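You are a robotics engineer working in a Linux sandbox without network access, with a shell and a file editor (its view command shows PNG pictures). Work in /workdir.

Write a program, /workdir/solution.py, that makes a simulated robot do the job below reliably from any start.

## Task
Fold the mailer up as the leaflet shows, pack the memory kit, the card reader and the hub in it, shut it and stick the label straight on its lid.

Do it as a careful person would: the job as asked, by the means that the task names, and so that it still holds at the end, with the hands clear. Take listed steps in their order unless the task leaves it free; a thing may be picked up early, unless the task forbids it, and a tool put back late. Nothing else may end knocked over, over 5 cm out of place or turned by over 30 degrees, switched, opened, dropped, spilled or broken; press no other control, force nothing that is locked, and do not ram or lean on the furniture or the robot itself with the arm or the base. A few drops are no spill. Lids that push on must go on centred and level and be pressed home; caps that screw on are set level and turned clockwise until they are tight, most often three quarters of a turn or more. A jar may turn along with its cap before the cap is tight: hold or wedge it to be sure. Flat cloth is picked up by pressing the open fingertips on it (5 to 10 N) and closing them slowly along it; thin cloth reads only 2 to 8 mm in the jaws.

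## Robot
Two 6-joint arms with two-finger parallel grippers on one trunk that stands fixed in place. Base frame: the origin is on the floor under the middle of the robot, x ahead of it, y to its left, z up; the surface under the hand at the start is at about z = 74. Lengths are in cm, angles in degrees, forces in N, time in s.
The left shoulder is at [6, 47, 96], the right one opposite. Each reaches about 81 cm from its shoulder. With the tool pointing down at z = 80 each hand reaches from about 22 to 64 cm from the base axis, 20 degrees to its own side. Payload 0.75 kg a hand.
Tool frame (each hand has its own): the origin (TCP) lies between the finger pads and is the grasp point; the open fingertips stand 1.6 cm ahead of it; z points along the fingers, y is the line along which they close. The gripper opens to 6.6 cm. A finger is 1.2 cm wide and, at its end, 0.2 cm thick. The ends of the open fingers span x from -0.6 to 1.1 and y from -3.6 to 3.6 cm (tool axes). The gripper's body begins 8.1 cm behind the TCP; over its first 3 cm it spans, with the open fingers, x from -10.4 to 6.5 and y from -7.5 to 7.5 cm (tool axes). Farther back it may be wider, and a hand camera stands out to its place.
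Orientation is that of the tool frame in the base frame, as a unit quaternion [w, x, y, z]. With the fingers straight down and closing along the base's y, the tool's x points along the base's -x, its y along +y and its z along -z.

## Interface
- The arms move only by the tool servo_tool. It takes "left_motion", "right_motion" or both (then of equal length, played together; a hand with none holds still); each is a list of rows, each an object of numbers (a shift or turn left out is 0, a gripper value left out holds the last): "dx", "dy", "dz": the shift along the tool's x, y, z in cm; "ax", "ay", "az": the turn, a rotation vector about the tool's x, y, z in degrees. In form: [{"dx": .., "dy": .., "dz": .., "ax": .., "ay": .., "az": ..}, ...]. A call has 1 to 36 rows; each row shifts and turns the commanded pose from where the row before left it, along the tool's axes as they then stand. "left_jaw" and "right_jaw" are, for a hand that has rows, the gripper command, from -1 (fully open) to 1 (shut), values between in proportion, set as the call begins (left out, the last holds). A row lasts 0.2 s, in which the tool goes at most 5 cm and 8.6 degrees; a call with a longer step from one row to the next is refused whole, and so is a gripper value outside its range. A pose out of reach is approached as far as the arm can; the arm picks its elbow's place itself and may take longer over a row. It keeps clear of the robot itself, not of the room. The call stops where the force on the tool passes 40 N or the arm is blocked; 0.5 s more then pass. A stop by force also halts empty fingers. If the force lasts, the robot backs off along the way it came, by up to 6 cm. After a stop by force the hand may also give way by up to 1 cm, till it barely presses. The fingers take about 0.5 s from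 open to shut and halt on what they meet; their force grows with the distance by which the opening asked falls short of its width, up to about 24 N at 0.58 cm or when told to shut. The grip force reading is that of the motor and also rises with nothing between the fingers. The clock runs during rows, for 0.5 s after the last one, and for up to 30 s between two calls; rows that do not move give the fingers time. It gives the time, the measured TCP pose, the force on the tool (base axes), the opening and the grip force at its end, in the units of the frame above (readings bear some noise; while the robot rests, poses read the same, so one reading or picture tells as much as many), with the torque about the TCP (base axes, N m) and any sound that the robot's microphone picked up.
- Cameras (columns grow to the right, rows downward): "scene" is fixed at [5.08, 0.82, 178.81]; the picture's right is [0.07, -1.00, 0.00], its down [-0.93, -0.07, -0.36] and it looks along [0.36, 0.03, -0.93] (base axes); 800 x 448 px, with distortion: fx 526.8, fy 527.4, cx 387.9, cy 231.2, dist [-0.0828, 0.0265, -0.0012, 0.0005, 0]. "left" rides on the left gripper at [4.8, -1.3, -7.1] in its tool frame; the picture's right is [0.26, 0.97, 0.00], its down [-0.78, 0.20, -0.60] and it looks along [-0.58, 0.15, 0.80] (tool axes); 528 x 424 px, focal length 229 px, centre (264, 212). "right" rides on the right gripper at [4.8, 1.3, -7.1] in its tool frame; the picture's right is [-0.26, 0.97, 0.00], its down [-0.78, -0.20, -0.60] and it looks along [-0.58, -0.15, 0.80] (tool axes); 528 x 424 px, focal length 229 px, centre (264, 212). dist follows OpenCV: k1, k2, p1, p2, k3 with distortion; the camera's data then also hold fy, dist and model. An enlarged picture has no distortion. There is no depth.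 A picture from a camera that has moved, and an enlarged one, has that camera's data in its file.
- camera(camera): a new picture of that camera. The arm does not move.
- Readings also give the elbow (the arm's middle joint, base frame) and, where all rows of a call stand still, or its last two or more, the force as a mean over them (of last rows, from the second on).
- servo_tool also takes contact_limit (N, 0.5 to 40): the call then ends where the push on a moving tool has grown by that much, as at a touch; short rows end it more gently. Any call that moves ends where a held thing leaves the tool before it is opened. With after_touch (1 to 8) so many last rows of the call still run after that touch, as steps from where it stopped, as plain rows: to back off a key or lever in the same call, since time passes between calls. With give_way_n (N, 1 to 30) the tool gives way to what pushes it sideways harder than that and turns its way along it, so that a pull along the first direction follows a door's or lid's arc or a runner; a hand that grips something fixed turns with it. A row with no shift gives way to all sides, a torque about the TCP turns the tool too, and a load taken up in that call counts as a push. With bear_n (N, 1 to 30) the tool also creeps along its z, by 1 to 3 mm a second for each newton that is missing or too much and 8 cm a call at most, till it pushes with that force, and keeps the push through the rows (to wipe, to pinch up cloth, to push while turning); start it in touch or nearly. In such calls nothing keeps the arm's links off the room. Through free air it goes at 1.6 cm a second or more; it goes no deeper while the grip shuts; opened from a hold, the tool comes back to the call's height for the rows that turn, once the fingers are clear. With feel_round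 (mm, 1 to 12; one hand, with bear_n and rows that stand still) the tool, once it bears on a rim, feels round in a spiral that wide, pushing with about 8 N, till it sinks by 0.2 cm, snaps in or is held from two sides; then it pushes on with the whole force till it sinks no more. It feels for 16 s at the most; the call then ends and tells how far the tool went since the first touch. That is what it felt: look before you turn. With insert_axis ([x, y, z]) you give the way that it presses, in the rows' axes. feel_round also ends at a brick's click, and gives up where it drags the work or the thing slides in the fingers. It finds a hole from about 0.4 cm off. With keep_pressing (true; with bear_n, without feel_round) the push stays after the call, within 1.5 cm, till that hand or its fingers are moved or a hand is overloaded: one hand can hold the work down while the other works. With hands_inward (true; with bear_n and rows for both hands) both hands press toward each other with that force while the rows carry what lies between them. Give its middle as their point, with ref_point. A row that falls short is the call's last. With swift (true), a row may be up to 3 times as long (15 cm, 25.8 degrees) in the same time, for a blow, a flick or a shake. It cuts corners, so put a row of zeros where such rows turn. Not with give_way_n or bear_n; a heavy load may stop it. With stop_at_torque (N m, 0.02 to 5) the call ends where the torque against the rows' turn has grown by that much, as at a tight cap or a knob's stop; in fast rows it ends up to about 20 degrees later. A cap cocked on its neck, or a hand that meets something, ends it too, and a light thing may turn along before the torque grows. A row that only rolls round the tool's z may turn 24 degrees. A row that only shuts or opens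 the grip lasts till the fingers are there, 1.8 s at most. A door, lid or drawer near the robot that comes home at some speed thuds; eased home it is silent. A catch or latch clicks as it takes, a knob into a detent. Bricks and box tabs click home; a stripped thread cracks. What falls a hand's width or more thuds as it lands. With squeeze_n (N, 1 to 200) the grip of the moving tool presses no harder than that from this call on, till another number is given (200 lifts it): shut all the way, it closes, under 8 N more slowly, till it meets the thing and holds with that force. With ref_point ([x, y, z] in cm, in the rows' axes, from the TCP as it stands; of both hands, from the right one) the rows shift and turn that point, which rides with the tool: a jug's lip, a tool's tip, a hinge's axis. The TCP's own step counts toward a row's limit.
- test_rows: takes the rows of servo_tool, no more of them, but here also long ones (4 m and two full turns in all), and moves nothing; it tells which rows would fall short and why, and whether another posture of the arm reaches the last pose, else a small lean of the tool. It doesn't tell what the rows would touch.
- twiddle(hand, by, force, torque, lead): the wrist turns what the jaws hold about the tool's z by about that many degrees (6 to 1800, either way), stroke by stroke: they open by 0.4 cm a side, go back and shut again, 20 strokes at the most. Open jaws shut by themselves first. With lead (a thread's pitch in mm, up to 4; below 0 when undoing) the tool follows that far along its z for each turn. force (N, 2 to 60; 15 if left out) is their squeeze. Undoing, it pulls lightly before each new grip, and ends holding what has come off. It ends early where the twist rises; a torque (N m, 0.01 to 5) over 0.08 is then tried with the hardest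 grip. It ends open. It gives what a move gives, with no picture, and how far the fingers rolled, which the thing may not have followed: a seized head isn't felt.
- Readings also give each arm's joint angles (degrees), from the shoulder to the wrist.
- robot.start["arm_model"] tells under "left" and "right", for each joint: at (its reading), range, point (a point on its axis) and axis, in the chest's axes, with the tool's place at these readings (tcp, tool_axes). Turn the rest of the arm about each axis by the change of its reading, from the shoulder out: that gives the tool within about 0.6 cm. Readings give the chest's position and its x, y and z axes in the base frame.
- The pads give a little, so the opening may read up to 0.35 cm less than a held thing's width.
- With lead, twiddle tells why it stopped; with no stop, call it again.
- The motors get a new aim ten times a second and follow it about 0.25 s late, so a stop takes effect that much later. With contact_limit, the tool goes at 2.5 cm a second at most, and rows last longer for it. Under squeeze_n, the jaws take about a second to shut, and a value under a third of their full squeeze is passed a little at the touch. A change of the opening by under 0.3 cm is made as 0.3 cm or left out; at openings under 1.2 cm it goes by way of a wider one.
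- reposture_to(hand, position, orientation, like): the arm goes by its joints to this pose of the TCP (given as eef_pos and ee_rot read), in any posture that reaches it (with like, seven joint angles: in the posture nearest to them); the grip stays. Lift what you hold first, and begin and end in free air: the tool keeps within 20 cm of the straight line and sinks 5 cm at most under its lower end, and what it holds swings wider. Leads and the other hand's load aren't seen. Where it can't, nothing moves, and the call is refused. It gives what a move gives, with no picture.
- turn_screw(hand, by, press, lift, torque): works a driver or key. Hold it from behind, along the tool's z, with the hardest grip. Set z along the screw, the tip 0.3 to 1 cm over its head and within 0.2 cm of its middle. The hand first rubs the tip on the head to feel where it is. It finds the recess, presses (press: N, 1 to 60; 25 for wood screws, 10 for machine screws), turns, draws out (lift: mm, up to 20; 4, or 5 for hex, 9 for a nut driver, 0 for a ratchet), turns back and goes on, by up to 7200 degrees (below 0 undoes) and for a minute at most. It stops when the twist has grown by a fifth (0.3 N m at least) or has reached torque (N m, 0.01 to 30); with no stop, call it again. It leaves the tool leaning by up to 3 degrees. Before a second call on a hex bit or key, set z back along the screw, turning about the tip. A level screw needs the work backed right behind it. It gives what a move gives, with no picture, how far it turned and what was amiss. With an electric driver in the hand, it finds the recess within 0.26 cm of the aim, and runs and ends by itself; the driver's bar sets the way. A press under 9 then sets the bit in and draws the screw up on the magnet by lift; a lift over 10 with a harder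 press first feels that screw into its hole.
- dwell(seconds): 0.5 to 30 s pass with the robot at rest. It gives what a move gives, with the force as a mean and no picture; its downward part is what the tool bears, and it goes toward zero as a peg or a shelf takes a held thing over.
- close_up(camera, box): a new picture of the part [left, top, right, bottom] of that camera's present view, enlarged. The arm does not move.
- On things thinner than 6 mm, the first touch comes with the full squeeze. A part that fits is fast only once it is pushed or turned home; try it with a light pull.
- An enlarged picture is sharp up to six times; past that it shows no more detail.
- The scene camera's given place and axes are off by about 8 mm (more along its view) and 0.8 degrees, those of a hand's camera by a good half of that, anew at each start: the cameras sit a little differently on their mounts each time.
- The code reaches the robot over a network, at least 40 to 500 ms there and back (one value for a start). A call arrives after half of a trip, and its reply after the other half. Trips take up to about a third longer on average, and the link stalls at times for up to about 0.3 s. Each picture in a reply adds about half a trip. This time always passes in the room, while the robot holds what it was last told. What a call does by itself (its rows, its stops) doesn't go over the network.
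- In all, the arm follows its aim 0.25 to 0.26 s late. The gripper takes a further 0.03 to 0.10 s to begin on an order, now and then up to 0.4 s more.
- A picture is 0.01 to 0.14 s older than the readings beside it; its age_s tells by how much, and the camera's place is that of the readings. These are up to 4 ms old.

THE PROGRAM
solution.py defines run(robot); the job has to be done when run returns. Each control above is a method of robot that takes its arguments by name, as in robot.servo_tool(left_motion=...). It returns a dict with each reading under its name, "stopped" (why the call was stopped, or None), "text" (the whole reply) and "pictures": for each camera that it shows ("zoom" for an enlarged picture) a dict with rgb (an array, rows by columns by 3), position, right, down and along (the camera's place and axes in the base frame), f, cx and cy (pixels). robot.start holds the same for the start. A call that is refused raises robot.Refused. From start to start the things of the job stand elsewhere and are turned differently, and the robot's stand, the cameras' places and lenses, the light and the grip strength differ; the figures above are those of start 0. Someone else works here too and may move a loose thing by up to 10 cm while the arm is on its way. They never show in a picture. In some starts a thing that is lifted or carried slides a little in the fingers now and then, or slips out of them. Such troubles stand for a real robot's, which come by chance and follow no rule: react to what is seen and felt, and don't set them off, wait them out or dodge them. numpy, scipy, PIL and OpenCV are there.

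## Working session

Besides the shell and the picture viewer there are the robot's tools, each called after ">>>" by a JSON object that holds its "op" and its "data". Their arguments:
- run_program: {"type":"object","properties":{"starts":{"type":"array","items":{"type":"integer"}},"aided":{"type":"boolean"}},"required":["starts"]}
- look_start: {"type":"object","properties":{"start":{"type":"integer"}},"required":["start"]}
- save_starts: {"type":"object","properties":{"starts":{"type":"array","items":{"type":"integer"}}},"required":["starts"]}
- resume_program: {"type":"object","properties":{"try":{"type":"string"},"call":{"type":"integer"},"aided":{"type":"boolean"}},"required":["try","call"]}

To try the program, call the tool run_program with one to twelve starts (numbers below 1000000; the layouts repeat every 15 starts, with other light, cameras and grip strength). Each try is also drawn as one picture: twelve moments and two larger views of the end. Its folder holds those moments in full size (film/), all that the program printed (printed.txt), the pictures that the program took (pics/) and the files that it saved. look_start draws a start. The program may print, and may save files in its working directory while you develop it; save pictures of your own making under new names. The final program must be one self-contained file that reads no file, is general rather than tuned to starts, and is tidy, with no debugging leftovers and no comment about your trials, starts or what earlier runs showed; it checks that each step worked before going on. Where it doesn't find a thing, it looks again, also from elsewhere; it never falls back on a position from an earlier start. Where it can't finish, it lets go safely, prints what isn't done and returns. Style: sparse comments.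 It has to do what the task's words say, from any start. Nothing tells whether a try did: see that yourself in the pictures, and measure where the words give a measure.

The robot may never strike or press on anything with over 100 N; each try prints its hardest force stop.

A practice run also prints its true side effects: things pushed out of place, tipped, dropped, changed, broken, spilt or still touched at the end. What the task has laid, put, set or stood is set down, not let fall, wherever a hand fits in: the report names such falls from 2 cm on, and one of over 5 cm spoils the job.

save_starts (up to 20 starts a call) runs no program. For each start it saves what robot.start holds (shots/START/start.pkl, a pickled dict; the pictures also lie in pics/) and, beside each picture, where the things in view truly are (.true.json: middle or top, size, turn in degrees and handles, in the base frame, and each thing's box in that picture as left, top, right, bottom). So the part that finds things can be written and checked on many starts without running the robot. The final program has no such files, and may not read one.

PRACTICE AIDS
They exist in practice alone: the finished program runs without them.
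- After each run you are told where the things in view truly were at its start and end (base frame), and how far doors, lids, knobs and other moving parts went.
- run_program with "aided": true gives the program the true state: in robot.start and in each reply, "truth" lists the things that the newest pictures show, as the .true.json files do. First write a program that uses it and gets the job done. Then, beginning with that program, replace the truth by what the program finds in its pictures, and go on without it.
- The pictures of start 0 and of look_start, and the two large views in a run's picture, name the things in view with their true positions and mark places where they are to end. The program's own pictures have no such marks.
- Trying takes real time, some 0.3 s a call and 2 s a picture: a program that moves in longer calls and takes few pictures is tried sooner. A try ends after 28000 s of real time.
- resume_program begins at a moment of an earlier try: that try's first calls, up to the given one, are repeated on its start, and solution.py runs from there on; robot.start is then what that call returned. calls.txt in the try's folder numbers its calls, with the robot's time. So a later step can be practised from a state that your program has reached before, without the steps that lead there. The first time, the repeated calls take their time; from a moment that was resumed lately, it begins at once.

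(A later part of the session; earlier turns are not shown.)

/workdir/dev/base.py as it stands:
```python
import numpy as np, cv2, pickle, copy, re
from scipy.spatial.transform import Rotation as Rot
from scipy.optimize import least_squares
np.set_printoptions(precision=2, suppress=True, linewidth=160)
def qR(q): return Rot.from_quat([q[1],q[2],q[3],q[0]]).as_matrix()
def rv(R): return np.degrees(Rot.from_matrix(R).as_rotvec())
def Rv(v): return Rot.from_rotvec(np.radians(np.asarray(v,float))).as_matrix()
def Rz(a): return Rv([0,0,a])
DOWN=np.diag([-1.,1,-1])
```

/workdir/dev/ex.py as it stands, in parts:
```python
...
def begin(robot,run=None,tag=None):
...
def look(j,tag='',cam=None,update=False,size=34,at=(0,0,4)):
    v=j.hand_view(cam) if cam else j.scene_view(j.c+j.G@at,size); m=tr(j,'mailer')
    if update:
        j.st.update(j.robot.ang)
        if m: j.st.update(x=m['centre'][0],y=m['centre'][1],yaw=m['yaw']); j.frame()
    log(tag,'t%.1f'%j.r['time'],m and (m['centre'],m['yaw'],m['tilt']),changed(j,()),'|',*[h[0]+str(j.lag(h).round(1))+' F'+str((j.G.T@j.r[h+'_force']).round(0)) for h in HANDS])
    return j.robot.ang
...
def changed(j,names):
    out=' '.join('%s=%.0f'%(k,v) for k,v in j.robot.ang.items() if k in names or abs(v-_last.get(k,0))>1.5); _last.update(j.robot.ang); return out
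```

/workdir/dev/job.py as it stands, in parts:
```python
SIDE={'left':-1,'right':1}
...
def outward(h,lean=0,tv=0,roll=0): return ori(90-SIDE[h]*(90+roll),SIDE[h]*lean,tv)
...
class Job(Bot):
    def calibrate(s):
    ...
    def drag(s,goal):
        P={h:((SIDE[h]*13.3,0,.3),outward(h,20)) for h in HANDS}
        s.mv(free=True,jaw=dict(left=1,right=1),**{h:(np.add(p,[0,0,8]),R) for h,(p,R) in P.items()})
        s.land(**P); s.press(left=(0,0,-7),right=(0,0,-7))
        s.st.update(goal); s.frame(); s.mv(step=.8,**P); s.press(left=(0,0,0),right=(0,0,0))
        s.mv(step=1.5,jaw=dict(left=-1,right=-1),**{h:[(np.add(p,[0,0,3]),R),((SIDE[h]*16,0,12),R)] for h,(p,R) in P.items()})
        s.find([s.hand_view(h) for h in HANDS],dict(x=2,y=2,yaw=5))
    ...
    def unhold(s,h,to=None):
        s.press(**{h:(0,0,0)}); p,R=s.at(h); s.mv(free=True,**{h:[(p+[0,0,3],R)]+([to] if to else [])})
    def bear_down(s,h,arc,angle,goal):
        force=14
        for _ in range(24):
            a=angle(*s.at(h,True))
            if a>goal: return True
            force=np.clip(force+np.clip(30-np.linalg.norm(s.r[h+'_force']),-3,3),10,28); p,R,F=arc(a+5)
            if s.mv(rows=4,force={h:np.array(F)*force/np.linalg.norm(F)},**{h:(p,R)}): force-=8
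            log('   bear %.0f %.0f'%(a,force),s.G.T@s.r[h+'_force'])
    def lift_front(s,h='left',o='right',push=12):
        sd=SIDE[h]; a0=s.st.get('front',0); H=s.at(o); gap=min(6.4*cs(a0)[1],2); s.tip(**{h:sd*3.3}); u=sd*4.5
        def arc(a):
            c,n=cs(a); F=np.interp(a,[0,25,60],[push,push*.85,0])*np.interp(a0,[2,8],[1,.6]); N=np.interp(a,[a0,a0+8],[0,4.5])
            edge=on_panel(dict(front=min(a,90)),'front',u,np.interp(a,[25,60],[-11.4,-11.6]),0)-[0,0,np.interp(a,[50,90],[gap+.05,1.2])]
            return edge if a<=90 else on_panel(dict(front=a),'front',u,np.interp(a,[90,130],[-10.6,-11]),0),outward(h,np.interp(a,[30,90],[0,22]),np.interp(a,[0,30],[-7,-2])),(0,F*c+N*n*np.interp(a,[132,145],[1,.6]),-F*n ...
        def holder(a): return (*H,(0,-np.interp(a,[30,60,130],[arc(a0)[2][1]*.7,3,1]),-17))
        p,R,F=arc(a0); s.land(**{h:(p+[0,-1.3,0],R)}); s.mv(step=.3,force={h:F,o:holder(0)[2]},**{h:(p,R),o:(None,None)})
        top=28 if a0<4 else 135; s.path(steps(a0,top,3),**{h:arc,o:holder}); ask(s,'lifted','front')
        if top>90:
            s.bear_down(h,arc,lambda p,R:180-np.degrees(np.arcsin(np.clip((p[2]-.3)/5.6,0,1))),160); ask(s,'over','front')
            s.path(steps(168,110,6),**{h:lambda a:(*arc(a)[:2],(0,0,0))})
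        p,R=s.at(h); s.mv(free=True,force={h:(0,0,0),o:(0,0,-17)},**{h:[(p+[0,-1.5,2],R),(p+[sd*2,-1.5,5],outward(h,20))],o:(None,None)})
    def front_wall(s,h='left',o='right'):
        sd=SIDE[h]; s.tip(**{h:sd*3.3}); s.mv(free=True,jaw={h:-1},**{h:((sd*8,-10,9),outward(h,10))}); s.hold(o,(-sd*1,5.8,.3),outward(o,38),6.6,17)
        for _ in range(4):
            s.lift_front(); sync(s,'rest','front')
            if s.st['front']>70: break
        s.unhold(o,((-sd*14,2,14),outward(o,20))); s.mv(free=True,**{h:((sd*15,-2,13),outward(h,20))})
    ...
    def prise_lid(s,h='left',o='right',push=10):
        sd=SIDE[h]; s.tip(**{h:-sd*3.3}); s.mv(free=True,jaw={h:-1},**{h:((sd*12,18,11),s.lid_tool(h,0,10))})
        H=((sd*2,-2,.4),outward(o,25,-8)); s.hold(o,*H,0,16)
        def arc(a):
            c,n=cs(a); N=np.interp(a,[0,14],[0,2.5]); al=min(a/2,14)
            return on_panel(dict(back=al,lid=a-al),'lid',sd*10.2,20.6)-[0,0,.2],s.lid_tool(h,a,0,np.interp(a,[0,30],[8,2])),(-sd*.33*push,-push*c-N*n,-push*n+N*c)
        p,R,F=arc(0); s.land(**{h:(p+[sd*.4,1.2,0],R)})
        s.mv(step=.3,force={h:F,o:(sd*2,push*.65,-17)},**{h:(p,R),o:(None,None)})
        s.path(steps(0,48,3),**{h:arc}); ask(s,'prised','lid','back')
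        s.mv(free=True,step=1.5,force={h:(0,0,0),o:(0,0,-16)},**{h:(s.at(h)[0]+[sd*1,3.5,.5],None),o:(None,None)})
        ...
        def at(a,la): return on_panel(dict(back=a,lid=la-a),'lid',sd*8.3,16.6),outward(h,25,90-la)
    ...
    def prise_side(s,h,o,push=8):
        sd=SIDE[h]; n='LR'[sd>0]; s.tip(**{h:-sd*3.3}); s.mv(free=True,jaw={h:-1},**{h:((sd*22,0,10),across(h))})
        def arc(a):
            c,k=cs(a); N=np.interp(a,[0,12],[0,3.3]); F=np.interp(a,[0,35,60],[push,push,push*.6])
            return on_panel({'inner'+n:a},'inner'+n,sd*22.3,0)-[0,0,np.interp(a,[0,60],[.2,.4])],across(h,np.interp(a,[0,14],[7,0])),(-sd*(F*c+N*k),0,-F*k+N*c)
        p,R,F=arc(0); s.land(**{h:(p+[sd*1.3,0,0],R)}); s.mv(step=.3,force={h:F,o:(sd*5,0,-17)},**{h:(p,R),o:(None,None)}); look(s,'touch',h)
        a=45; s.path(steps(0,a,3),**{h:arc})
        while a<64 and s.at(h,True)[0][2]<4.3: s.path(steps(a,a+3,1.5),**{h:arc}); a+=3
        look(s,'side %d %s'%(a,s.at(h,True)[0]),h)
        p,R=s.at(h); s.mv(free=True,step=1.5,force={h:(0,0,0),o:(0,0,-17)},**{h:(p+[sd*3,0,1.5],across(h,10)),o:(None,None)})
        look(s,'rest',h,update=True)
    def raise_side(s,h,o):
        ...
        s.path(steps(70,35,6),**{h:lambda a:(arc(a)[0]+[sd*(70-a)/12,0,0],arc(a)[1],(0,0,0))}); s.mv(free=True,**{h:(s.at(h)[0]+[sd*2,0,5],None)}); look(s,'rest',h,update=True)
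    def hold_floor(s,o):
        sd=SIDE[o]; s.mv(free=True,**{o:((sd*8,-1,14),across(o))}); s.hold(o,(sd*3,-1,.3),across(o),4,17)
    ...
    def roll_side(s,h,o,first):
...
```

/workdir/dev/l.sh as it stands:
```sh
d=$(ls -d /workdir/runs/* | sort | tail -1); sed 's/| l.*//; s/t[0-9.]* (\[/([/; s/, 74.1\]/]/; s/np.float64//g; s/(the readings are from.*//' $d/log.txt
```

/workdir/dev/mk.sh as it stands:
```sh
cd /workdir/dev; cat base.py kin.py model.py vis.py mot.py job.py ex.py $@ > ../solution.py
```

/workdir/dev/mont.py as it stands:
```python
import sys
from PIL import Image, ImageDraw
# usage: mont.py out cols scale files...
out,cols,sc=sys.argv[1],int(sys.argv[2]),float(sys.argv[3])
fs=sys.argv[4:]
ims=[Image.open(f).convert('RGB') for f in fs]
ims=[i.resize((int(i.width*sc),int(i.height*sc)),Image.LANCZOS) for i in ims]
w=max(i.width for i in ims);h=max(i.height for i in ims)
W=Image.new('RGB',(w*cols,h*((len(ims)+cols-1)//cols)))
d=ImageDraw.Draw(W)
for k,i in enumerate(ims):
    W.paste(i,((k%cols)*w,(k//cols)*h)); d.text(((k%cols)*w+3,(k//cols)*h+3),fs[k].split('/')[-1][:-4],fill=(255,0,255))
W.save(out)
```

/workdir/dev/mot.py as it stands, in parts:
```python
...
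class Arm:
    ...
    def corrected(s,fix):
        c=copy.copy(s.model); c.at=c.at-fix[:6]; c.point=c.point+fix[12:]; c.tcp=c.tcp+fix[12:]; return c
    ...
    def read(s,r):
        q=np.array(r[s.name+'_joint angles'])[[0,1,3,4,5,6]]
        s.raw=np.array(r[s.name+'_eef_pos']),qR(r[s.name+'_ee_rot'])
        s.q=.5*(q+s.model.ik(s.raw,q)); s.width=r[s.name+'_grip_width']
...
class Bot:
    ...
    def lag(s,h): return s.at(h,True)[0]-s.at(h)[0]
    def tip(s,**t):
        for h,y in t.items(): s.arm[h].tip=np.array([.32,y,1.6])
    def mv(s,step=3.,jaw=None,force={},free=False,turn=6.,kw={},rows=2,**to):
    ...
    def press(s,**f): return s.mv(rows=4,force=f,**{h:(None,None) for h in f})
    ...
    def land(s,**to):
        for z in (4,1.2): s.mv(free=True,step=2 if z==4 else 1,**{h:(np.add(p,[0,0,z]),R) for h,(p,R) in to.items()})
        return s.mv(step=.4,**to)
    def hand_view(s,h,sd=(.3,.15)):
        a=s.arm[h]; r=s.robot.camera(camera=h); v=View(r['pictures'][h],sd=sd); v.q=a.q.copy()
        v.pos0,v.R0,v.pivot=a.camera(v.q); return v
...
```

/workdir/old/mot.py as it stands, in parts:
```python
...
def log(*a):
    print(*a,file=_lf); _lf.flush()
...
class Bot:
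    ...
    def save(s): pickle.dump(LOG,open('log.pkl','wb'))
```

```bash
cd /workdir; cat dev/vis.py dev/plan.py dev/dbg.py; cat runs/052_start3/log.txt | cut -c1-220
```

```text
class View:
    """A picture with its camera; fix = turn (deg) about pivot and shift (cm) that correct the camera's place."""
    def __init__(s,pic,pivot=None,sd=(.8,.8)):
        s.pic=pic; s.rgb=pic['rgb']; s.pos0=np.array(pic['position'],float)
        u,_,vt=np.linalg.svd(np.array([pic['right'],pic['down'],pic['along']],float).T); s.R0=u@vt
        s.pivot=s.pos0 if pivot is None else np.array(pivot); s.fix=np.zeros(6); s.sd=np.repeat(sd,3)
        im=cv2.GaussianBlur(s.rgb.astype(np.float32),(0,0),.8); L=np.log(im+8)
        s.im=im; s.red=L[...,0]-L[...,1]; s.blue=L[...,2]-L[...,1]; s.diff=im[...,0]-im[...,1]
        ramp=lambda x,a,b:np.clip((x-a)/(b-a),0,1)
        lit=ramp(im[...,1],28,42)
        s.card=ramp(s.red,0,.05)*ramp(s.red,.45,.35)*ramp(s.blue,-.04,-.09)*ramp(s.blue,-.65,-.5)*lit
        s.mat=ramp(s.red,-.02,-.07)*ramp(s.red,-.6,-.45)*ramp(s.blue,.12,.05)*lit
    def place(s,fix=None):
        fix=s.fix if fix is None else fix; S=cv2.Rodrigues(np.radians(fix[:3]))[0]
        return s.pivot+S@(s.pos0-s.pivot)+fix[3:],S@s.R0
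    def local(s,P,fix=None):
        p,R=s.place(fix); return (P-p)@R
    def pixel(s,Q):
        c=s.pic; z=np.maximum(Q[...,2],.5); x,y=Q[...,0]/z,Q[...,1]/z
        if 'dist' in c:
            k1,k2,p1,p2,k3=c['dist']; r=np.minimum(x*x+y*y,1.5); k=1+r*(k1+r*(k2+r*k3))
            x,y=x*k+2*p1*x*y+p2*(r+2*x*x),y*k+p1*(r+2*y*y)+2*p2*x*y
        return np.stack([c['cx']-.5+c['f']*x,c['cy']-.5+c.get('fy',c['f'])*y],-1)
    def project(s,P,fix=None): return s.pixel(s.local(P,fix))
    def sample(s,im,px):
        px=np.asarray(px,np.float32); q=px.reshape(len(px),-1,2)
        return cv2.remap(im,q[...,0],q[...,1],cv2.INTER_LINEAR).reshape(px.shape[:-1]+im.shape[2:])
    def fill(s,mask,P,value=1):
        Q=s.local(P); near=Q[:,2]<1
        if near.all(): return
        if near.any():
            a,b=Q[near][:,None],Q[~near][None]
            Q=np.vstack([Q[~near],(a+(b-a)*((1-a[...,2])/(b[...,2]-a[...,2]))[...,None]).reshape(-1,3)])
        cv2.fillConvexPoly(mask,cv2.convexHull(np.int32(np.round(s.pixel(Q)*8))),value,shift=3)
NAMES=list(PANELS)
def _edges():
    out=[]
    for i,n in enumerate(NAMES):
        A=np.array(PANELS[n][3],float)
        for a,b in zip(A,np.roll(A,-1,0)):
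            L=np.linalg.norm(b-a); k=max(1,int(L/.45)); t=(b-a)/L; o=np.array([t[1],-t[0]]); o*=np.sign(o@(a-A.mean(0)))
            out+=[(i,*(a+(b-a)*(j+.5)/k),*t,*o) for j in range(k)]
    out=np.array(out); u,v=np.abs(out[:,1]),out[:,2]
    return out[~((u>22.6)&(np.abs(np.abs(v)-2.8)<1.2)|(v<-11.7)&(u<1.3))]
EDGES=_edges()
def mailer_frames(st):
    G=Rz(st['yaw']); c=np.array([st['x'],st['y'],TABLE]); T=panel_frames(st)
    return np.array([G@T[n][0] for n in NAMES]),np.array([G@T[n][1]+c for n in NAMES])
TABLE=74.
def mailer_mask(view,st):
    mask=np.zeros(view.rgb.shape[:2],np.uint8)
    for n,R,t in zip(NAMES,*mailer_frames(st)):
        view.fill(mask,np.array([(u,v,w) for u,v in PANELS[n][3] for w in(0,.3)])@R.T+t)
    return mask
def outline(view,st):
    R,t=mailer_frames(st); i=EDGES[:,0].astype(int); z=np.zeros((len(i),1))
    world=lambda p:np.einsum('nij,nj->ni',R[i],p)+t[i]
    p=np.hstack([EDGES[:,1:3],z+.15]); Q=view.local(world(p)); px=view.pixel(Q)
    d=view.project(world(p+.1*np.hstack([EDGES[:,3:5],z])))-px
    n=np.c_[d[:,1],-d[:,0]]/(np.linalg.norm(d,axis=1)[:,None]+1e-9)
    n*=np.sign(((view.project(world(p+.1*np.hstack([EDGES[:,5:7],z])))-px)*n).sum(1)+1e-9)[:,None]
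    p[:,2]+=.15*np.sign(((view.project(world(p+[0,0,.1]))-px)*n).sum(1)); px=view.project(world(p))
    mask=mailer_mask(view,st).astype(np.float32); h,w=mask.shape
    ok=(Q[:,2]>2)&(px>3).all(1)&(px<[w-4,h-4]).all(1)&(view.sample(mask,px[:,None]+n[:,None]*np.array([2,3.5])[:,None]).max(1)<.3)
    return i[ok],p[ok],px[ok],n[ok],Q[ok,2]/view.pic['f']
def find_edges(view,px,n,reach):
    k=np.arange(-reach-4,reach+5.); line=px[:,None]+n[:,None]*k[:,None]
    card,mat,diff=(view.sample(im,line) for im in(view.card,view.mat,view.diff))
    j=np.arange(4,len(k)-4)
    score=np.minimum((card[:,j-2]+card[:,j-3])/2,(mat[:,j+2]+mat[:,j+3])/2)
    best=((score>.6)*((diff[:,j-1]-diff[:,j+1])+30)/(1+(k[j]/reach)**2*2)).argmax(1); r=np.arange(len(px))
    w=best[:,None]+4+np.arange(-2,3); g=np.maximum(diff[r[:,None],w-1]-diff[r[:,None],w+1],0)**2+1e-6
    return (g*k[w]).sum(1)/g.sum(1),score[r,best]>.6
def fit_mailer(views,st,sd,reaches=(24,16,10,6,4,3)):
    """Fits the entries of st named in sd, and the views' fixes, to the card's outline against the mat."""
    keys=list(sd); st={**dict.fromkeys(keys,0.),**st}; m=len(keys)
    x0=np.r_[[st[k] for k in keys],np.concatenate([v.fix for v in views])]; x=x0.copy()
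    prior=np.r_[[sd[k] for k in keys],np.concatenate([v.sd for v in views])]
    state=lambda x:{**st,**dict(zip(keys,x))}
    for reach in reaches:
        found=[]; total=0
        for v in views:
            i,p,px,n,size=outline(v,state(x)); total+=len(i)
            d,ok=find_edges(v,px,n,reach) if len(i) else (np.zeros(0),np.zeros(0,bool))
            found.append((i[ok],p[ok],(px+n*d[:,None])[ok],n[ok],np.hypot(.5,.04/size[ok])))
        def residual(x):
            R,t=mailer_frames(state(x))
            return np.concatenate([((v.project(np.einsum('nij,nj->ni',R[i],p)+t[i],x[m+6*k:m+6*k+6])-px)*n).sum(1)/s for k,(v,(i,p,px,n,s)) in enumerate(zip(views,found))])
        r=residual(x); J=np.array([(residual(x+e)-r)/.01 for e in np.eye(len(x))*.01]).T; dx=np.zeros(len(x))
        for _ in range(6):
            w=1/(1+((r+J@dx)/(reach/2.5))**2)/(reach/3)**2/4
            H=J.T@(J*w[:,None])+np.diag(prior**-2.); dx=-np.linalg.solve(H,J.T@(w*r)+(x-x0)/prior**2)
        x+=dx
        for k,v in enumerate(views): v.fix=x[m+6*k:m+6*k+6].copy()
    err=np.sqrt(np.diag(np.linalg.inv(H))); r=residual(x)
    return state(x),dict(zip(keys,err),hits=int((np.abs(r)<2).sum()),of=total,rms=np.sqrt(np.mean(np.minimum(r*r,9))) if len(r) else 9,cam=err[m:],found=found)
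FINGER=np.array([[1.59,1.56,-2],[.81,.04,1.68],[-.17,0,1.6],[-1.42,.33,-2]])
def finger_outline(width):
    out=[]
    for side in(1,-1):
        for a,b,n,t0,t1 in zip(FINGER,FINGER[1:],(16,5,16),(0,.15,0),(1,.9,1)):
            out+=[[*((a+(b-a)*t+[0,width/2,0])*[1,side,1]),*((b-a)*[1,side,1]),side] for t in t0+(t1-t0)*(np.arange(n)+.5)/n]
    return np.array(out)
MOUNT_SD=np.repeat([.4,.5],3)
def fit_mount(view,grey,eye,width):
    """How the hand camera sits on the gripper, from the open fingers' dark outline; returns the fix and its residual function."""
    S=finger_outline(width); x=np.zeros(6); r=np.arange(len(S))
    proj=lambda x,P:view.pixel((P-eye[0]-x[3:])@Rv(x[:3])@eye[1])
    for reach in(44,36,30,20,12,8,5,3):
        px=proj(x,S[:,:3]); t=proj(x,S[:,:3]+.01*S[:,3:6])-px; n=np.c_[-t[:,1],t[:,0]]*S[:,6:]; n/=np.linalg.norm(n,axis=1)[:,None]
        k=np.arange(-reach-4,reach+5.); g=view.sample(grey,px[:,None]+n[:,None]*k[:,None]); j=np.arange(4,len(k)-4)
        step=(g[:,j+2]-g[:,j-2])*(g[:,j-3]<75)*(g[:,j+3]>85); best=(step/(1+(k[j]/reach)**2)).argmax(1)
        w=best[:,None]+4+np.arange(-2,3); e=np.maximum(g[r[:,None],w+1]-g[r[:,None],w-1],0)**2+1e-6
        ok=step[r,best]>35; px=px+n*((e*k[w]).sum(1)/e.sum(1))[:,None]
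        res=lambda x,ok=ok,px=px,n=n:((proj(x,S[ok,:3])-px[ok])*n[ok]).sum(1)/.7
        x=least_squares(lambda x:np.r_[res(x),x/MOUNT_SD],x,loss='soft_l1',f_scale=reach/3,max_nfev=8).x
    return x,res
def search_mailer(views,st,span,turn,step=1.):
    """Best place for the mailer on a grid about st, by card inside its outline and mat outside."""
    c=np.array([st['x'],st['y'],TABLE]); R,t=mailer_frames(st); probes=[]
    for v in views:
        i,p,px,n,_=outline(v,st); k=slice(None,None,max(1,len(i)//90))
        if not len(i): continue
        P=(np.einsum('nij,nj->ni',R[i],p)+t[i])[k]; d=n[k]@v.place()[1][:,:2].T*.7*step
        probes.append((v,v.card-v.mat,np.vstack([P-d,P+d])-c,np.repeat([1.,-1],len(P))))
    g=np.arange(-span,span+.01,step); shifts=np.array([(x,y,0) for x in g for y in g]); best=(-1e9,0,0)
    for a in np.arange(-turn,turn+.01,3*step):
        score=sum(v.sample(im,v.project((P@Rz(a).T+c)[None]+shifts[:,None]))@sg for v,im,P,sg in probes)
        best=max(best,(score.max(),a,score.argmax()))
    return {**st,'x':st['x']+shifts[best[2],0],'y':st['y']+shifts[best[2],1],'yaw':st['yaw']+best[1]},best[0]/sum(len(p[3]) for p in probes)
# offline pose checks
import sys; sys.path.insert(0,'/workdir/dev')
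for f in ('base','kin','model'): exec(open(f'/workdir/dev/{f}.py').read())
from scipy.spatial import cKDTree
ST=pickle.load(open('/workdir/shots/3/start.pkl','rb'))
CH={h:Chain(ST['arm_model'][h],np.array(ST['chest position'])) for h in('left','right')}
def check(ang,c=(36,4),yaw=-90,lim=1.5,**hands):
    # hands: left=(tcp in mailer frame, R, width)
    W={}; s=''
    for h,(p,R,w) in hands.items():
        parts={k:v@R.T+p for k,v in hand_parts(h,w).items()}; W[h]=np.vstack(list(parts.values()))
        G=Rz(yaw); pb=G@p+[*c,74]; q=CH[h].ik((pb,G@R),CH[h].at); e=np.linalg.norm(CH[h].fk(q)[0]-pb)
        s+=f' {h[0]}: q{q.round(0)}'+(f' SHORT {e:.1f}' if e>.05 else '')
        for k,v in parts.items():
            s+=''.join(f' {k}/{n} {d:.1f}' for n,d in panel_distance(v,ang).items() if d<(lim if k[0]!='f' else .3))
            B=v@G.T+[*c,74]; d=np.maximum(B[:,0]-19,B[:,2]-84).min()
            if d<lim: s+=f' {k}/platform {d:.1f}'
            if k[0]!='f' and v[:,2].min()<3: s+=f' {k}/table {v[:,2].min():.1f}'
    if len(W)>1: s+=' hands %.1f'%cKDTree(W['left']).query(W['right'])[0].min()
    return s
SIDE={'left':-1,'right':1}
def outward(h,lean=0,tv=0,roll=0): return ori(90-SIDE[h]*(90+roll),SIDE[h]*lean,tv)
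T=lambda p,R,w=0,y=0:(np.array(p)-R@[.32,y,1.6],R,w)
def across(h,lean=0,tv=0,az=90): return ori(az,SIDE[h]*lean,tv)
import sys
for f in ('base','kin','model','vis'): exec(open(f'/workdir/dev/{f}.py').read())
def draw(v,st,sc=1):
    im=cv2.resize(v.rgb,None,fx=sc,fy=sc); i,p,px,n,_=outline(v,st)
    for q in px: cv2.circle(im,tuple(np.int32(((q+.5)*sc-.5)*8)),6,(255,0,255),-1,cv2.LINE_AA,3)
    return im
def show(ims,cols,sc=1):
    h=max(i.shape[0] for i in ims); w=max(i.shape[1] for i in ims)
    ims=[np.pad(i,((0,h-i.shape[0]),(0,w-i.shape[1]),(0,0))) for i in ims]; ims+=[ims[0]*0]*(-len(ims)%cols)
    cv2.imwrite('/tmp/a.png',cv2.resize(np.vstack([np.hstack(ims[i:i+cols]) for i in range(0,len(ims),cols)]),None,fx=sc,fy=sc,interpolation=cv2.INTER_AREA)[...,::-1])
def runlog(n):
    import glob; return pickle.load(open(glob.glob('/workdir/runs/%s*/log.pkl'%n)[0],'rb'))
on ears [5.63 0.69 6.31] t457.2 ([38.8, 5.1, 74.2], -90.0, 1) earBR=94 | l[0.1 0.2 0.3] F[ 2.  2. -2.] r[-0.2  0.3  0.4] F[ 4. -5. 16.]
brace 0.5 [5.59 0.46 5.02] t464.1 ([38.7, 5.1, 74.2], -90.0, 0) topL=-4 front=93 earFR=82 earBR=87 back=91 | l[0.1 0.3 0.4] F[ 1.  2. -1.] r[-0.2  0.1  0. ] F[ 1. -3. 18.]
back off 1.6 t465.8 ([38.7, 5.1, 74.4], -90.0, 1) topL=1 front=87 back=86 | l[0.1 0.3 0.4] F[ 2.  1. -1.] r[-0.1  0.  -0. ] F[-5.  3.  5.]
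 t465.8 ([38.7, 5.1, 74.4], -90.0, 1)  | l[0.1 0.3 0.4] F[ 2.  1. -1.] r[-0.1  0.  -0. ] F[-5.  3.  5.]
== saved braceL call 302 t 465.8
roll 90 [-12.35   0.21   8.67] t474.2 ([38.7, 5.1, 74.2], -90.0, 0) innerL=20 outerL=69 earFR=80 earBR=83 | l[0.1 0.2 0.3] F[-4. -3.  0.] r[ 0.  0. -0.] F[-2.  1.  8.]
roll 122 [-8.43 -0.09  8.62] t477.5 ([38.7, 5.0, 74.2], -90.0, 0) innerL=29 topL=10 outerL=90 earBL=91 | l[-0.1 -0.1 -0.2] F[-7. -6.  2.] r[ 0.1  0.1 -0.1] F[-2.  2.  9.]
roll 145 [-6.76 -0.54  8.09] t480.2 ([38.7, 5.0, 74.1], -89.0, 0) innerL=36 topL=34 | l[ 0.8 -0.5 -0.4] F[-7. -4.  4.] r[ 0.1  0.1 -0. ] F[-2.  1.  8.]
roll 157 [-6.58 -0.53  7.78] t482.1 ([38.7, 5.0, 74.1], -89.0, 0) innerL=39 topL=38 earBL=90 | l[ 0.5 -0.5 -0.4] F[2. 4. 5.] r[ 0.1  0.1 -0. ] F[-3.  1.  7.]
roll 169 w 3.4 3.5 t484.2 ([38.7, 5.0, 74.1], -89.0, 0) innerL=41 topL=47 earBL=92 | l[ 0.  -0.6 -0.5] F[-4.  1. 11.] r[ 0.1  0.1 -0. ] F[-1.  2.  6.]
roll 181 w 3.8 3.8 t486.3 ([38.7, 5.0, 74.1], -89.0, 0) topL=67 | l[-0.1 -0.6 -0.8] F[0. 1. 4.] r[ 0.2  0.  -0.1] F[-3.  1.  8.]
roll 193 w 3.9 3.8 t488.5 ([38.7, 5.0, 74.1], -89.0, 0) innerL=39 topL=81 earBL=90 | l[-0.3 -0.5 -0.9] F[-2. -2. -1.] r[ 0.2  0.  -0.1] F[-2.  1.  8.]
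roll 205 w 3.7 3.8 t490.6 ([38.7, 5.0, 74.1], -89.0, 0) innerL=36 topL=88 | l[-0.1 -0.3 -0.6] F[-3. -4.  1.] r[ 0.2  0.  -0.1] F[-1.  0.  9.]
roll 218 w 3.4 3.4 t492.7 ([38.7, 5.0, 74.1], -89.0, 0) topL=98 | l[-0.2 -0.3 -0.6] F[-4. -4.  4.] r[ 0.2  0.  -0.1] F[-1.  1.  8.]
roll 229 w 3.5 3.4 t494.6 ([38.7, 5.0, 74.1], -89.0, 0) innerL=42 | l[-0.1 -0.1 -0.3] F[-5. -5.  4.] r[ 0.2  0.1 -0.1] F[-0. -0.  7.]
roll 240 w 3.4 3.4 t496.5 ([38.7, 5.0, 74.1], -89.0, 0) innerL=49 | l[-0.1  0.3  0.1] F[-7. -4.  6.] r[ 0.2  0.1 -0. ] F[-1.  0.  8.]
roll 250 w 2.6 2.8 t499.0 ([38.7, 4.7, 74.1], -90.0, 0) innerL=58 | l[0.1 0.1 0. ] F[ 8.  6. -3.] r[ 0.2  0.1 -0. ] F[-2.  1.  8.]
roll 260 w 1.9 2.0 t501.4 ([38.7, 4.7, 74.2], -90.0, 0) innerL=71 topL=92 earFL=89 | l[0.3 0.2 0.1] F[ 7.  4. -1.] r[ 0.3  0.1 -0.1] F[-1.  0.  7.]
roll 270 w 1.1 1.7 t503.2 ([38.7, 4.7, 74.2], -90.0, 0) innerL=86 topL=82 | l[0.5 0.1 0.2] F[10.  6.  0.] r[ 0.3  0.1 -0.1] F[-0.  0.  7.]
up 1.22 t506.6 ([38.6, 5.1, 74.2], -90.0, 0) innerL=108 topL=68 earFR=75 earBR=75 | l[-0.1  0.1 -0.3] F[ 7.  6. -2.] r[ 0.2 -0.1 -0.1] F[-1.  0.  7.]
down 0.94 t508.2 ([38.6, 5.3, 74.1], -91.0, 0) earFR=72 earBR=71 | l[-0.4  0.3  0.4] F[-12.  -9.  23.] r[ 0.2 -0.  -0.1] F[-1. -0.  6.]
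up 1.20 t510.3 ([38.6, 5.4, 74.2], -90.0, 0) innerL=114 topL=62 earBR=69 | l[-0.4  0.2 -0.4] F[ 5.  6. -7.] r[ 0.2 -0.1 -0.1] F[ 0. -1.  8.]
  !! 340 512.3 ['heard: click, click']
down 0.85 t512.3 ([38.6, 5.5, 74.1], -90.0, 0) innerL=100 topL=80 earBR=65 | l[-0.6  0.2  0.3] F[-12.  -9.  26.] r[ 0.3  0.1 -0.2] F[-1.  0.  8.]
done t524.4 ([38.7, 5.6, 74.1], -90.0, 0) earFR=71 earBR=68 lid=-32 | l[0.  0.1 0.2] F[ 1. -0. -4.] r[-0.2  0.1  0.3] F[ 2. -2. -3.]
 t524.4 ([38.7, 5.6, 74.1], -90.0, 0)  | l[0.  0.1 0.2] F[ 1. -0. -4.] r[-0.2  0.1  0.3] F[ 2. -2. -3.]
 t524.4 ([38.7, 5.6, 74.1], -90.0, 0)  | l[0.  0.1 0.2] F[ 1. -0. -4.] r[-0.2  0.1  0.3] F[ 2. -2. -3.]
== saved left call 350 t 524.4
touch t546.6 ([38.7, 5.6, 74.1], -90.0, 0)  | l[ 0.1 -0.1 -0. ] F[-4.  1. 21.] r[ 0.2 -0.1  0.1] F[18. -8.  4.]
side 51 [18.48 -0.97  4.33] t553.0 ([38.7, 5.6, 74.1], -90.0, 0)  | l[ 0.1 -0.  -0. ] F[-4.  1. 19.] r[-1.7 -1.   0. ] F[ 5. -5.  0.]
rest t554.7 ([38.7, 5.6, 74.1], -90.0, 0)  | l[ 0.1 -0.  -0. ] F[ 3.  2. 22.] r[-0.   0.1 -0.2] F[-6.  6. -3.]
```

View /workdir/start0/pics/000_scene.png

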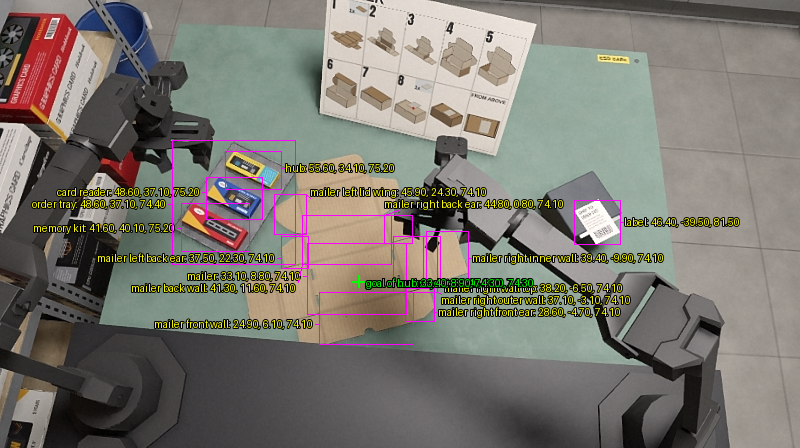

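```bash
cd /workdir
python3 - <<'E'
p='/workdir/dev/mot.py'; t=open(p).read()
t=t.replace("    def hand_view(s,h","""    def feel(s,h,p,R):
        p=np.array([p[0],p[1],0.]); a=s.arm[h]; s.land(**{h:(p+[0,0,.3],R)})
        for z in(-.2,-.5,-.8):
            s.mv(step=.15,force={h:(0,0,-4)},**{h:(p+[0,0,z],R)})
            if s.lag(h)[2]>.15: break
        dz=s.at(h,True)[0][2]; a.fix[14]-=dz; a.chain=a.corrected(a.fix); log('  feel',h,'%.2f'%dz,s.lag(h))
        s.mv(force={h:(0,0,-1)},**{h:(p,R)})
    def hand_view(s,h""")
open(p,'w').write(t)
p='/workdir/dev/job.py'; t=open(p).read()
t=t.replace("p,R,F=arc(0); s.land(**{h:(p+[sd*1.3,0,0],R)}); s.mv(step=.3,force={h:F,o:(sd*5,0,-17)}","p,R,F=arc(0); s.feel(h,p+[sd*1.4,0,0],R); s.mv(step=.3,**{h:(p+[sd*.4,0,0],R)}); s.mv(step=.3,force={h:F,o:(sd*5,0,-17)}")
t=t.replace("    def hold_floor(s,o):","""    def tuck_ears(s,h):
        sd=SIDE[h]; R=outward(h,45); s.tip(**{h:0}); s.mv(free=True,jaw={h:1-4/3.3},**{h:[((sd*16,0,9),R),((sd*13,0,2.7),R)]})
        s.mv(step=.6,force={h:(-sd*3,0,0)},**{h:((sd*7.2,0,2.7),R)}); look(s,'tucked',h); s.mv(step=.6,force={h:(0,0,0)},**{h:((sd*12,0,2.7),R)}); s.mv(free=True,**{h:((sd*17,0,8),R)}); look(s,'rest',h,update=True)
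    def hold_floor(s,o):""")
open(p,'w').write(t)
E
cat > dev/e17.py <<'E'
def run(robot):
    j=s=begin(robot,'052','left'); changed(j,())
    j.hold_floor('left'); j.tuck_ears('right'); j.prise_side('right','left')
    if j.st['innerR']<8: return
    j.raise_side('right','left'); save(j,'s2R')
    if j.st['outerR']<15: return
    j.roll_side('right','left',False); look(s,'',update=True); save(j,'box')
E
sh dev/mk.sh e17.py
```

```text
(no output)
```

>>> {"op": "resume_program", "data": {"try": "runs/052_start3", "call": 350, "aided": true}}

```text
start 3: the program ran to its end; ended at 668 s after 104 calls; force stops 0; side effects: none; picture: runs/053_start3/film.png
truly, at the start (base frame, cm): mailer middle [35.4, 11.3, 74.1], turned -87.0 degrees; memory kit middle [45.4, 42.0, 75.2], turned 82.0 degrees; mailer inside top [35.8, 11.3, 74.3], turned -87.0 degrees; card reader middle [52.9, 40.9, 75.2], turned 82.0 degrees; hub middle [60.5, 39.9, 75.2], turned 82.0 degrees; label middle [32.9, -32.3, 81.5], turned -95.0 degrees; mailer right outer wall middle [35.9, -1.3, 74.1], turned to -0.0 degrees (shut 90.0, open 0.0); mailer right wall top middle [36.1, -4.8, 74.1], turned to 0.0 degrees (shut 90.0, open 0.0); mailer right inner wall middle [36.2, -8.4, 74.1], turned to 0.0 degrees (shut 90.0, open 0.0); mailer right front ear middle [27.4, -0.4, 74.1], turned to -0.0 degrees (shut 90.0, open 0.0); mailer right back ear middle [44.4, 0.3, 74.1], turned to 0.0 degrees (shut 90.0, open 0.0); mailer left inner wall middle [34.5, 31.0, 74.1], turned to 0.0 degrees (shut 90.0, open 0.0); mailer left wall top middle [34.6, 27.5, 74.1], turned to 0.0 degrees (shut 90.0, open 0.0); order tray middle [52.9, 40.9, 74.4], turned 82.0 degrees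; mailer left back ear middle [43.3, 23.1, 74.1], turned to 0.0 degrees (shut 90.0, open 0.0); mailer front wall middle [26.7, 10.9, 74.1], turned to 0.0 degrees (shut 90.0, open 0.0)
truly, at the end (base frame, cm): mailer middle [38.6, 5.7, 74.1], turned -92.0 degrees; memory kit middle [45.4, 42.0, 75.2], turned 82.0 degrees; mailer inside top [39.0, 5.7, 74.3], turned -92.0 degrees; card reader middle [52.9, 40.9, 75.2], turned 82.0 degrees; label middle [32.9, -32.3, 81.5], turned -95.0 degrees; mailer left wall top middle [38.9, 14.8, 80.6], turned to 93.8 degrees (shut 90.0, open 0.0); mailer left lid wing middle [47.9, 16.1, 84.7], turned to -0.5 degrees (shut 90.0, open 0.0); mailer right wall top middle [38.4, -3.3, 80.7], turned to 76.0 degrees (shut 90.0, open 0.0); mailer right lid wing middle [47.3, -5.1, 84.7], turned to 0.0 degrees (shut 90.0, open 0.0); mailer left outer wall middle [38.9, 15.1, 77.4], turned to 89.6 degrees (shut 90.0, open 0.0); mailer right outer wall middle [38.4, -3.6, 77.4], turned to 89.7 degrees (shut 90.0, open 0.0); mailer left inner wall middle [38.9, 14.4, 77.4], turned to 85.6 degrees (shut 90.0, open 0.0); mailer right inner wall middle [38.4, -2.9, 77.6], turned to 103.2 degrees (shut 90.0, open 0.0); mailer left front ear middle [35.8, 14.8, 77.3], turned to 89.5 degrees (shut 90.0, open 0.0); mailer left back ear middle [42.0, 14.7, 77.3], turned to 89.5 degrees (shut 90.0, open 0.0); mailer right back ear middle [41.5, -3.4, 77.3], turned to 89.5 degrees (shut 90.0, open 0.0)
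truly, parts that move: mailer right outer wall turns from 90 (shut) to 0 (open) degrees: -0 at the start, -0 to 90.4 on the way, 89.7 at the end; mailer right wall top turns from 90 (shut) to 0 (open) degrees: 0 at the start, -0.9 to 99.6 on the way, 76 at the end; mailer right inner wall turns from 90 (shut) to 0 (open) degrees: 0 at the start, 0 to 116.7 on the way, 103.2 at the end; mailer right front ear turns from 90 (shut) to 0 (open) degrees: -0 at the start, -0 to 129.9 on the way, 89.5 at the end; mailer right back ear turns from 90 (shut) to 0 (open) degrees: 0 at the start, 0 to 124.3 on the way, 89.5 at the end; mailer left inner wall turns from 90 (shut) to 0 (open) degrees: 0 at the start, 0 to 114.2 on the way, 85.6 at the end; mailer left wall top turns from 90 (shut) to 0 (open) degrees: 0 at the start, 0 to 98.6 on the way, 93.8 at the end; mailer left back ear turns from 90 (shut) to 0 (open) degrees: 0 at the start, 0 to 91.7 on the way, 89.5 at the end
```

```bash
cd /workdir; sh dev/l.sh
```

```text
tucked ([38.7, 5.6], -91.0, 0) earFR=130 earBR=124 
rest ([38.7, 5.6], -91.0, 0)  
  feel right -0.13 [0.12 0.02 0.37]
touch ([38.7, 5.6], -91.0, 0)  
side 54 [20.91  0.18  4.32] ([38.7, 5.6], -90.0, 0) innerR=33 topR=9 
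rest ([38.7, 5.6], -90.0, 0) innerR=11 topR=-1 
outer 10 ([38.7, 5.6], -90.0, 0) innerR=31 topR=11 outerR=4 
outer 25 ([38.7, 5.6], -90.0, 0) innerR=34 topR=14 outerR=16 
outer 70 ([38.7, 5.6], -90.0, 0) innerR=32 topR=12 outerR=63 lid=-36 
rest ([38.7, 5.6], -90.0, 0) innerR=16 topR=-11 outerR=33 earFR=91 earBR=87 
== saved s2R call 392 t 589.1
steady ([38.7, 5.6], -91.0, 0) innerL=86 topL=94 
 ([38.7, 5.6], -91.0, 0)  
== saved braceR call 401 t 602.7
roll 90 [12.24  0.02  8.4 ] ([38.7, 5.6], -90.0, 0) innerR=21 topR=5 outerR=65 
roll 119 [ 8.25 -0.31  8.75] ([38.7, 5.6], -90.0, 0) topR=7 outerR=90 earBR=90 
roll 142 [ 7.36 -0.34  8.13] ([38.7, 5.6], -90.0, 0) innerR=31 topR=27 
roll 154 [ 7.02 -0.35  7.75] ([38.7, 5.6], -91.0, 0) topR=41 
roll 166 w 3.4 3.6 ([38.7, 5.6], -91.0, 0) topR=59 
roll 179 w 3.8 3.9 ([38.7, 5.6], -91.0, 0) innerR=30 topR=82 
roll 192 w 3.9 3.9 ([38.7, 5.6], -91.0, 0) topR=98 
roll 205 w 3.7 3.9 ([38.7, 5.6], -91.0, 0) innerR=33 
roll 218 w 3.5 3.5 ([38.7, 5.6], -91.0, 0) innerR=40 
roll 229 w 3.6 3.5 ([38.7, 5.6], -91.0, 0) innerR=43 
roll 240 w 3.4 3.5 ([38.7, 5.6], -91.0, 0) innerR=47 
  !! 426 635.6 ['stopped in row 4 (right hand): the held thing left the tool; the commanded pose is now the measured one']
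roll 250 w 2.6 2.5 ([38.7, 5.7, 74.3], -90.0, 1) innerR=57 
roll 260 w 1.9 2.0 ([38.8, 5.7, 74.3], -90.0, 1) innerR=69 topR=94 
roll 270 w 1.1 1.7 ([38.8, 5.7, 74.4], -90.0, 2) innerR=83 topR=84 
up 1.31 ([38.6, 5.6, 74.2], -91.0, 0) innerR=105 topR=70 
down 1.10 ([38.7, 5.6], -91.0, 0)  
up 1.24 ([38.6, 5.6, 74.2], -91.0, 0) innerR=114 topR=62 
down 0.85 ([38.6, 5.5], -91.0, 0) innerR=102 topR=79 
up 1.36 ([38.4, 5.4, 74.2], -91.0, 0) innerR=117 topR=57 
down 0.85 ([38.4, 5.4], -91.0, 0) innerR=104 topR=76 
done ([38.6, 5.7], -92.0, 0) lid=-33 
 ([38.6, 5.7], -92.0, 0)  
 ([38.6, 5.7], -92.0, 0)  
== saved box call 454 t 666.8
```

```bash
cd /workdir; fs=$(ls runs/053_start3/pics/*.png | tail -3); python3 dev/mont.py /tmp/a.png 2 0.9 $fs; cat > dev/e18.py <<'E'
def run(robot):
    j=s=begin(robot,'053','box'); changed(j,())
    o='right'; sd=1; R=outward(o,55); s.tip(**{o:0}); p=np.array([sd*8.2,0,6.6])
    s.mv(free=True,jaw={o:-.5},**{o:(p+[0,0,4],R)}); s.land(**{o:(p,R)}); look(s,'land',o)
    for f in (6,13,18):
        s.press(**{o:(0,0,-f)}); look(s,'press %d %s'%(f,s.at(o,True)[0]),o)
    s.unhold(o,((16,0,14),outward(o,20))); look(s,'',o); look(s,'',update=True); save(j,'box')
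E
sh dev/mk.sh e18.py
```

```text
(no output)
```

View /tmp/a.png

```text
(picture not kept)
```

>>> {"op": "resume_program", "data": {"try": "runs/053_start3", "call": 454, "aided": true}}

```text
start 3: the program ran to its end; ended at 684 s after 15 calls; force stops 0; side effects: none; picture: runs/054_start3/film.png
truly, at the start (base frame, cm): mailer middle [35.4, 11.3, 74.1], turned -87.0 degrees; memory kit middle [45.4, 42.0, 75.2], turned 82.0 degrees; mailer inside top [35.8, 11.3, 74.3], turned -87.0 degrees; card reader middle [52.9, 40.9, 75.2], turned 82.0 degrees; hub middle [60.5, 39.9, 75.2], turned 82.0 degrees; label middle [32.9, -32.3, 81.5], turned -95.0 degrees; mailer right outer wall middle [35.9, -1.3, 74.1], turned to -0.0 degrees (shut 90.0, open 0.0); mailer right wall top middle [36.1, -4.8, 74.1], turned to 0.0 degrees (shut 90.0, open 0.0); mailer right inner wall middle [36.2, -8.4, 74.1], turned to 0.0 degrees (shut 90.0, open 0.0); mailer right front ear middle [27.4, -0.4, 74.1], turned to -0.0 degrees (shut 90.0, open 0.0); mailer right back ear middle [44.4, 0.3, 74.1], turned to 0.0 degrees (shut 90.0, open 0.0); mailer left inner wall middle [34.5, 31.0, 74.1], turned to 0.0 degrees (shut 90.0, open 0.0); mailer left wall top middle [34.6, 27.5, 74.1], turned to 0.0 degrees (shut 90.0, open 0.0); order tray middle [52.9, 40.9, 74.4], turned 82.0 degrees; mailer left back ear middle [43.3, 23.1, 74.1], turned to 0.0 degrees (shut 90.0, open 0.0); mailer front wall middle [26.7, 10.9, 74.1], turned to 0.0 degrees (shut 90.0, open 0.0)
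truly, at the end (base frame, cm): mailer middle [38.7, 5.7, 74.2], turned -92.0 degrees; memory kit middle [45.4, 42.0, 75.2], turned 82.0 degrees; mailer inside top [39.1, 5.7, 74.3], turned -92.0 degrees; card reader middle [52.9, 40.9, 75.2], turned 82.0 degrees; hub middle [60.5, 39.9, 75.2], turned 82.0 degrees; label middle [32.9, -32.3, 81.5], turned -95.0 degrees; mailer left lid wing middle [47.7, 16.0, 84.8], turned to -0.5 degrees (shut 90.0, open 0.0); mailer right wall top middle [38.4, -3.4, 80.6], turned to 94.9 degrees (shut 90.0, open 0.0); mailer right lid wing middle [47.1, -5.2, 84.8], turned to 0.0 degrees (shut 90.0, open 0.0); mailer left wall top middle [38.9, 14.7, 80.6], turned to 93.7 degrees (shut 90.0, open 0.0); mailer right outer wall middle [38.4, -3.7, 77.4], turned to 89.6 degrees (shut 90.0, open 0.0); mailer right inner wall middle [38.4, -3.0, 77.4], turned to 85.4 degrees (shut 90.0, open 0.0); mailer left outer wall middle [38.9, 15.0, 77.4], turned to 89.6 degrees (shut 90.0, open 0.0); mailer right front ear middle [35.4, -3.3, 77.3], turned to 89.5 degrees (shut 90.0, open 0.0); mailer right back ear middle [41.5, -3.4, 77.3], turned to 89.5 degrees (shut 90.0, open 0.0); mailer left inner wall middle [38.9, 14.3, 77.4], turned to 85.6 degrees (shut 90.0, open 0.0)
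truly, parts that move: mailer right outer wall turns from 90 (shut) to 0 (open) degrees: -0 at the start, -0 to 90.4 on the way, 89.6 at the end; mailer right wall top turns from 90 (shut) to 0 (open) degrees: 0 at the start, -0.9 to 99.6 on the way, 94.9 at the end; mailer right inner wall turns from 90 (shut) to 0 (open) degrees: 0 at the start, 0 to 116.7 on the way, 85.4 at the end; mailer right front ear turns from 90 (shut) to 0 (open) degrees: -0 at the start, -0 to 129.9 on the way, 89.5 at the end; mailer right back ear turns from 90 (shut) to 0 (open) degrees: 0 at the start, 0 to 124.3 on the way, 89.5 at the end; mailer left inner wall turns from 90 (shut) to 0 (open) degrees: 0 at the start, 0 to 99.3 on the way, 85.6 at the end; mailer left wall top turns from 90 (shut) to 0 (open) degrees: 0 at the start, 0 to 94.9 on the way, 93.7 at the end; mailer left back ear turns from 90 (shut) to 0 (open) degrees: 0 at the start, 0 to 90 on the way, 89.5 at the end
```

```bash
cd /workdir; sh dev/l.sh
```

```text
  !! 458 673.7 ['heard: click, click']
land ([38.8, 5.9], -91.0, 0) innerR=99 topR=81 lid=-37 
press 6 [7.63 0.43 7.29] ([38.8, 5.9], -91.0, 0)  
press 13 [7.6 0.5 7.2] ([38.8, 5.9, 74.2], -91.0, 0) innerR=89 topR=91 
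press 18 [7.6  0.45 7.15] ([38.8, 5.9, 74.2], -91.0, 0) innerR=85 topR=95 
 ([38.7, 5.7, 74.2], -92.0, 0)  
 ([38.7, 5.7, 74.2], -92.0, 0) lid=-34 
== saved box call 469 t 683.5
```

```bash
cd /workdir
python3 - <<'E'
p='/workdir/dev/job.py'; t=open(p).read()
t=t.replace("p,R,F=arc(a0); s.land(**{h:(p+[0,-1.3,0],R)}); s.mv(step=.3,force={h:F,o:holder(0)[2]}","p,R,F=arc(a0); s.feel(h,p+[0,-1.6,0],R); s.mv(step=.3,**{h:(p+[0,-.6,0],R)}); s.mv(step=.3,force={h:F,o:holder(0)[2]}")
t=t.replace("p,R,F=arc(0); s.land(**{h:(p+[sd*.4,1.2,0],R)})\n","p,R,F=arc(0); s.feel(h,p+[sd*.5,1.5,0],R); s.mv(step=.3,**{h:(p+[sd*.2,.6,0],R)})\n")
t=t.replace("""            if a>goal: return True
""","""            if a>goal: return True
            seen.append(a)
            if len(seen)>6 and a<seen[-4]+.5: return
""").replace("        force=14\n","        force=14; seen=[]\n").replace("            log('   bear %.0f %.0f'%(a,force),s.G.T@s.r[h+'_force'])\n","")
open(p,'w').write(t)
E
cat > dev/e19.py <<'E'
def run(robot):
    j=s=begin(robot); j.calibrate(); j.drag(dict(x=37.6,y=6,yaw=-90)); look(s,'drag'); save(j,'flat')
    j.front_wall(); save(j,'front')
E
sh dev/mk.sh e19.py
cat > dev/ls.sh <<'E'
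for d in $(ls -d /workdir/runs/* | sort | tail -$1); do echo "## $(basename $d)"; sed 's/| l.*//; s/t[0-9.]* (\[/([/; s/, 74.1\]/]/; s/np.float64//g; s/(the readings are from.*//' $d/log.txt | grep -E "${2:-.}" | cut -c1-${3:-200}; done
E
```

```text
(no output)
```

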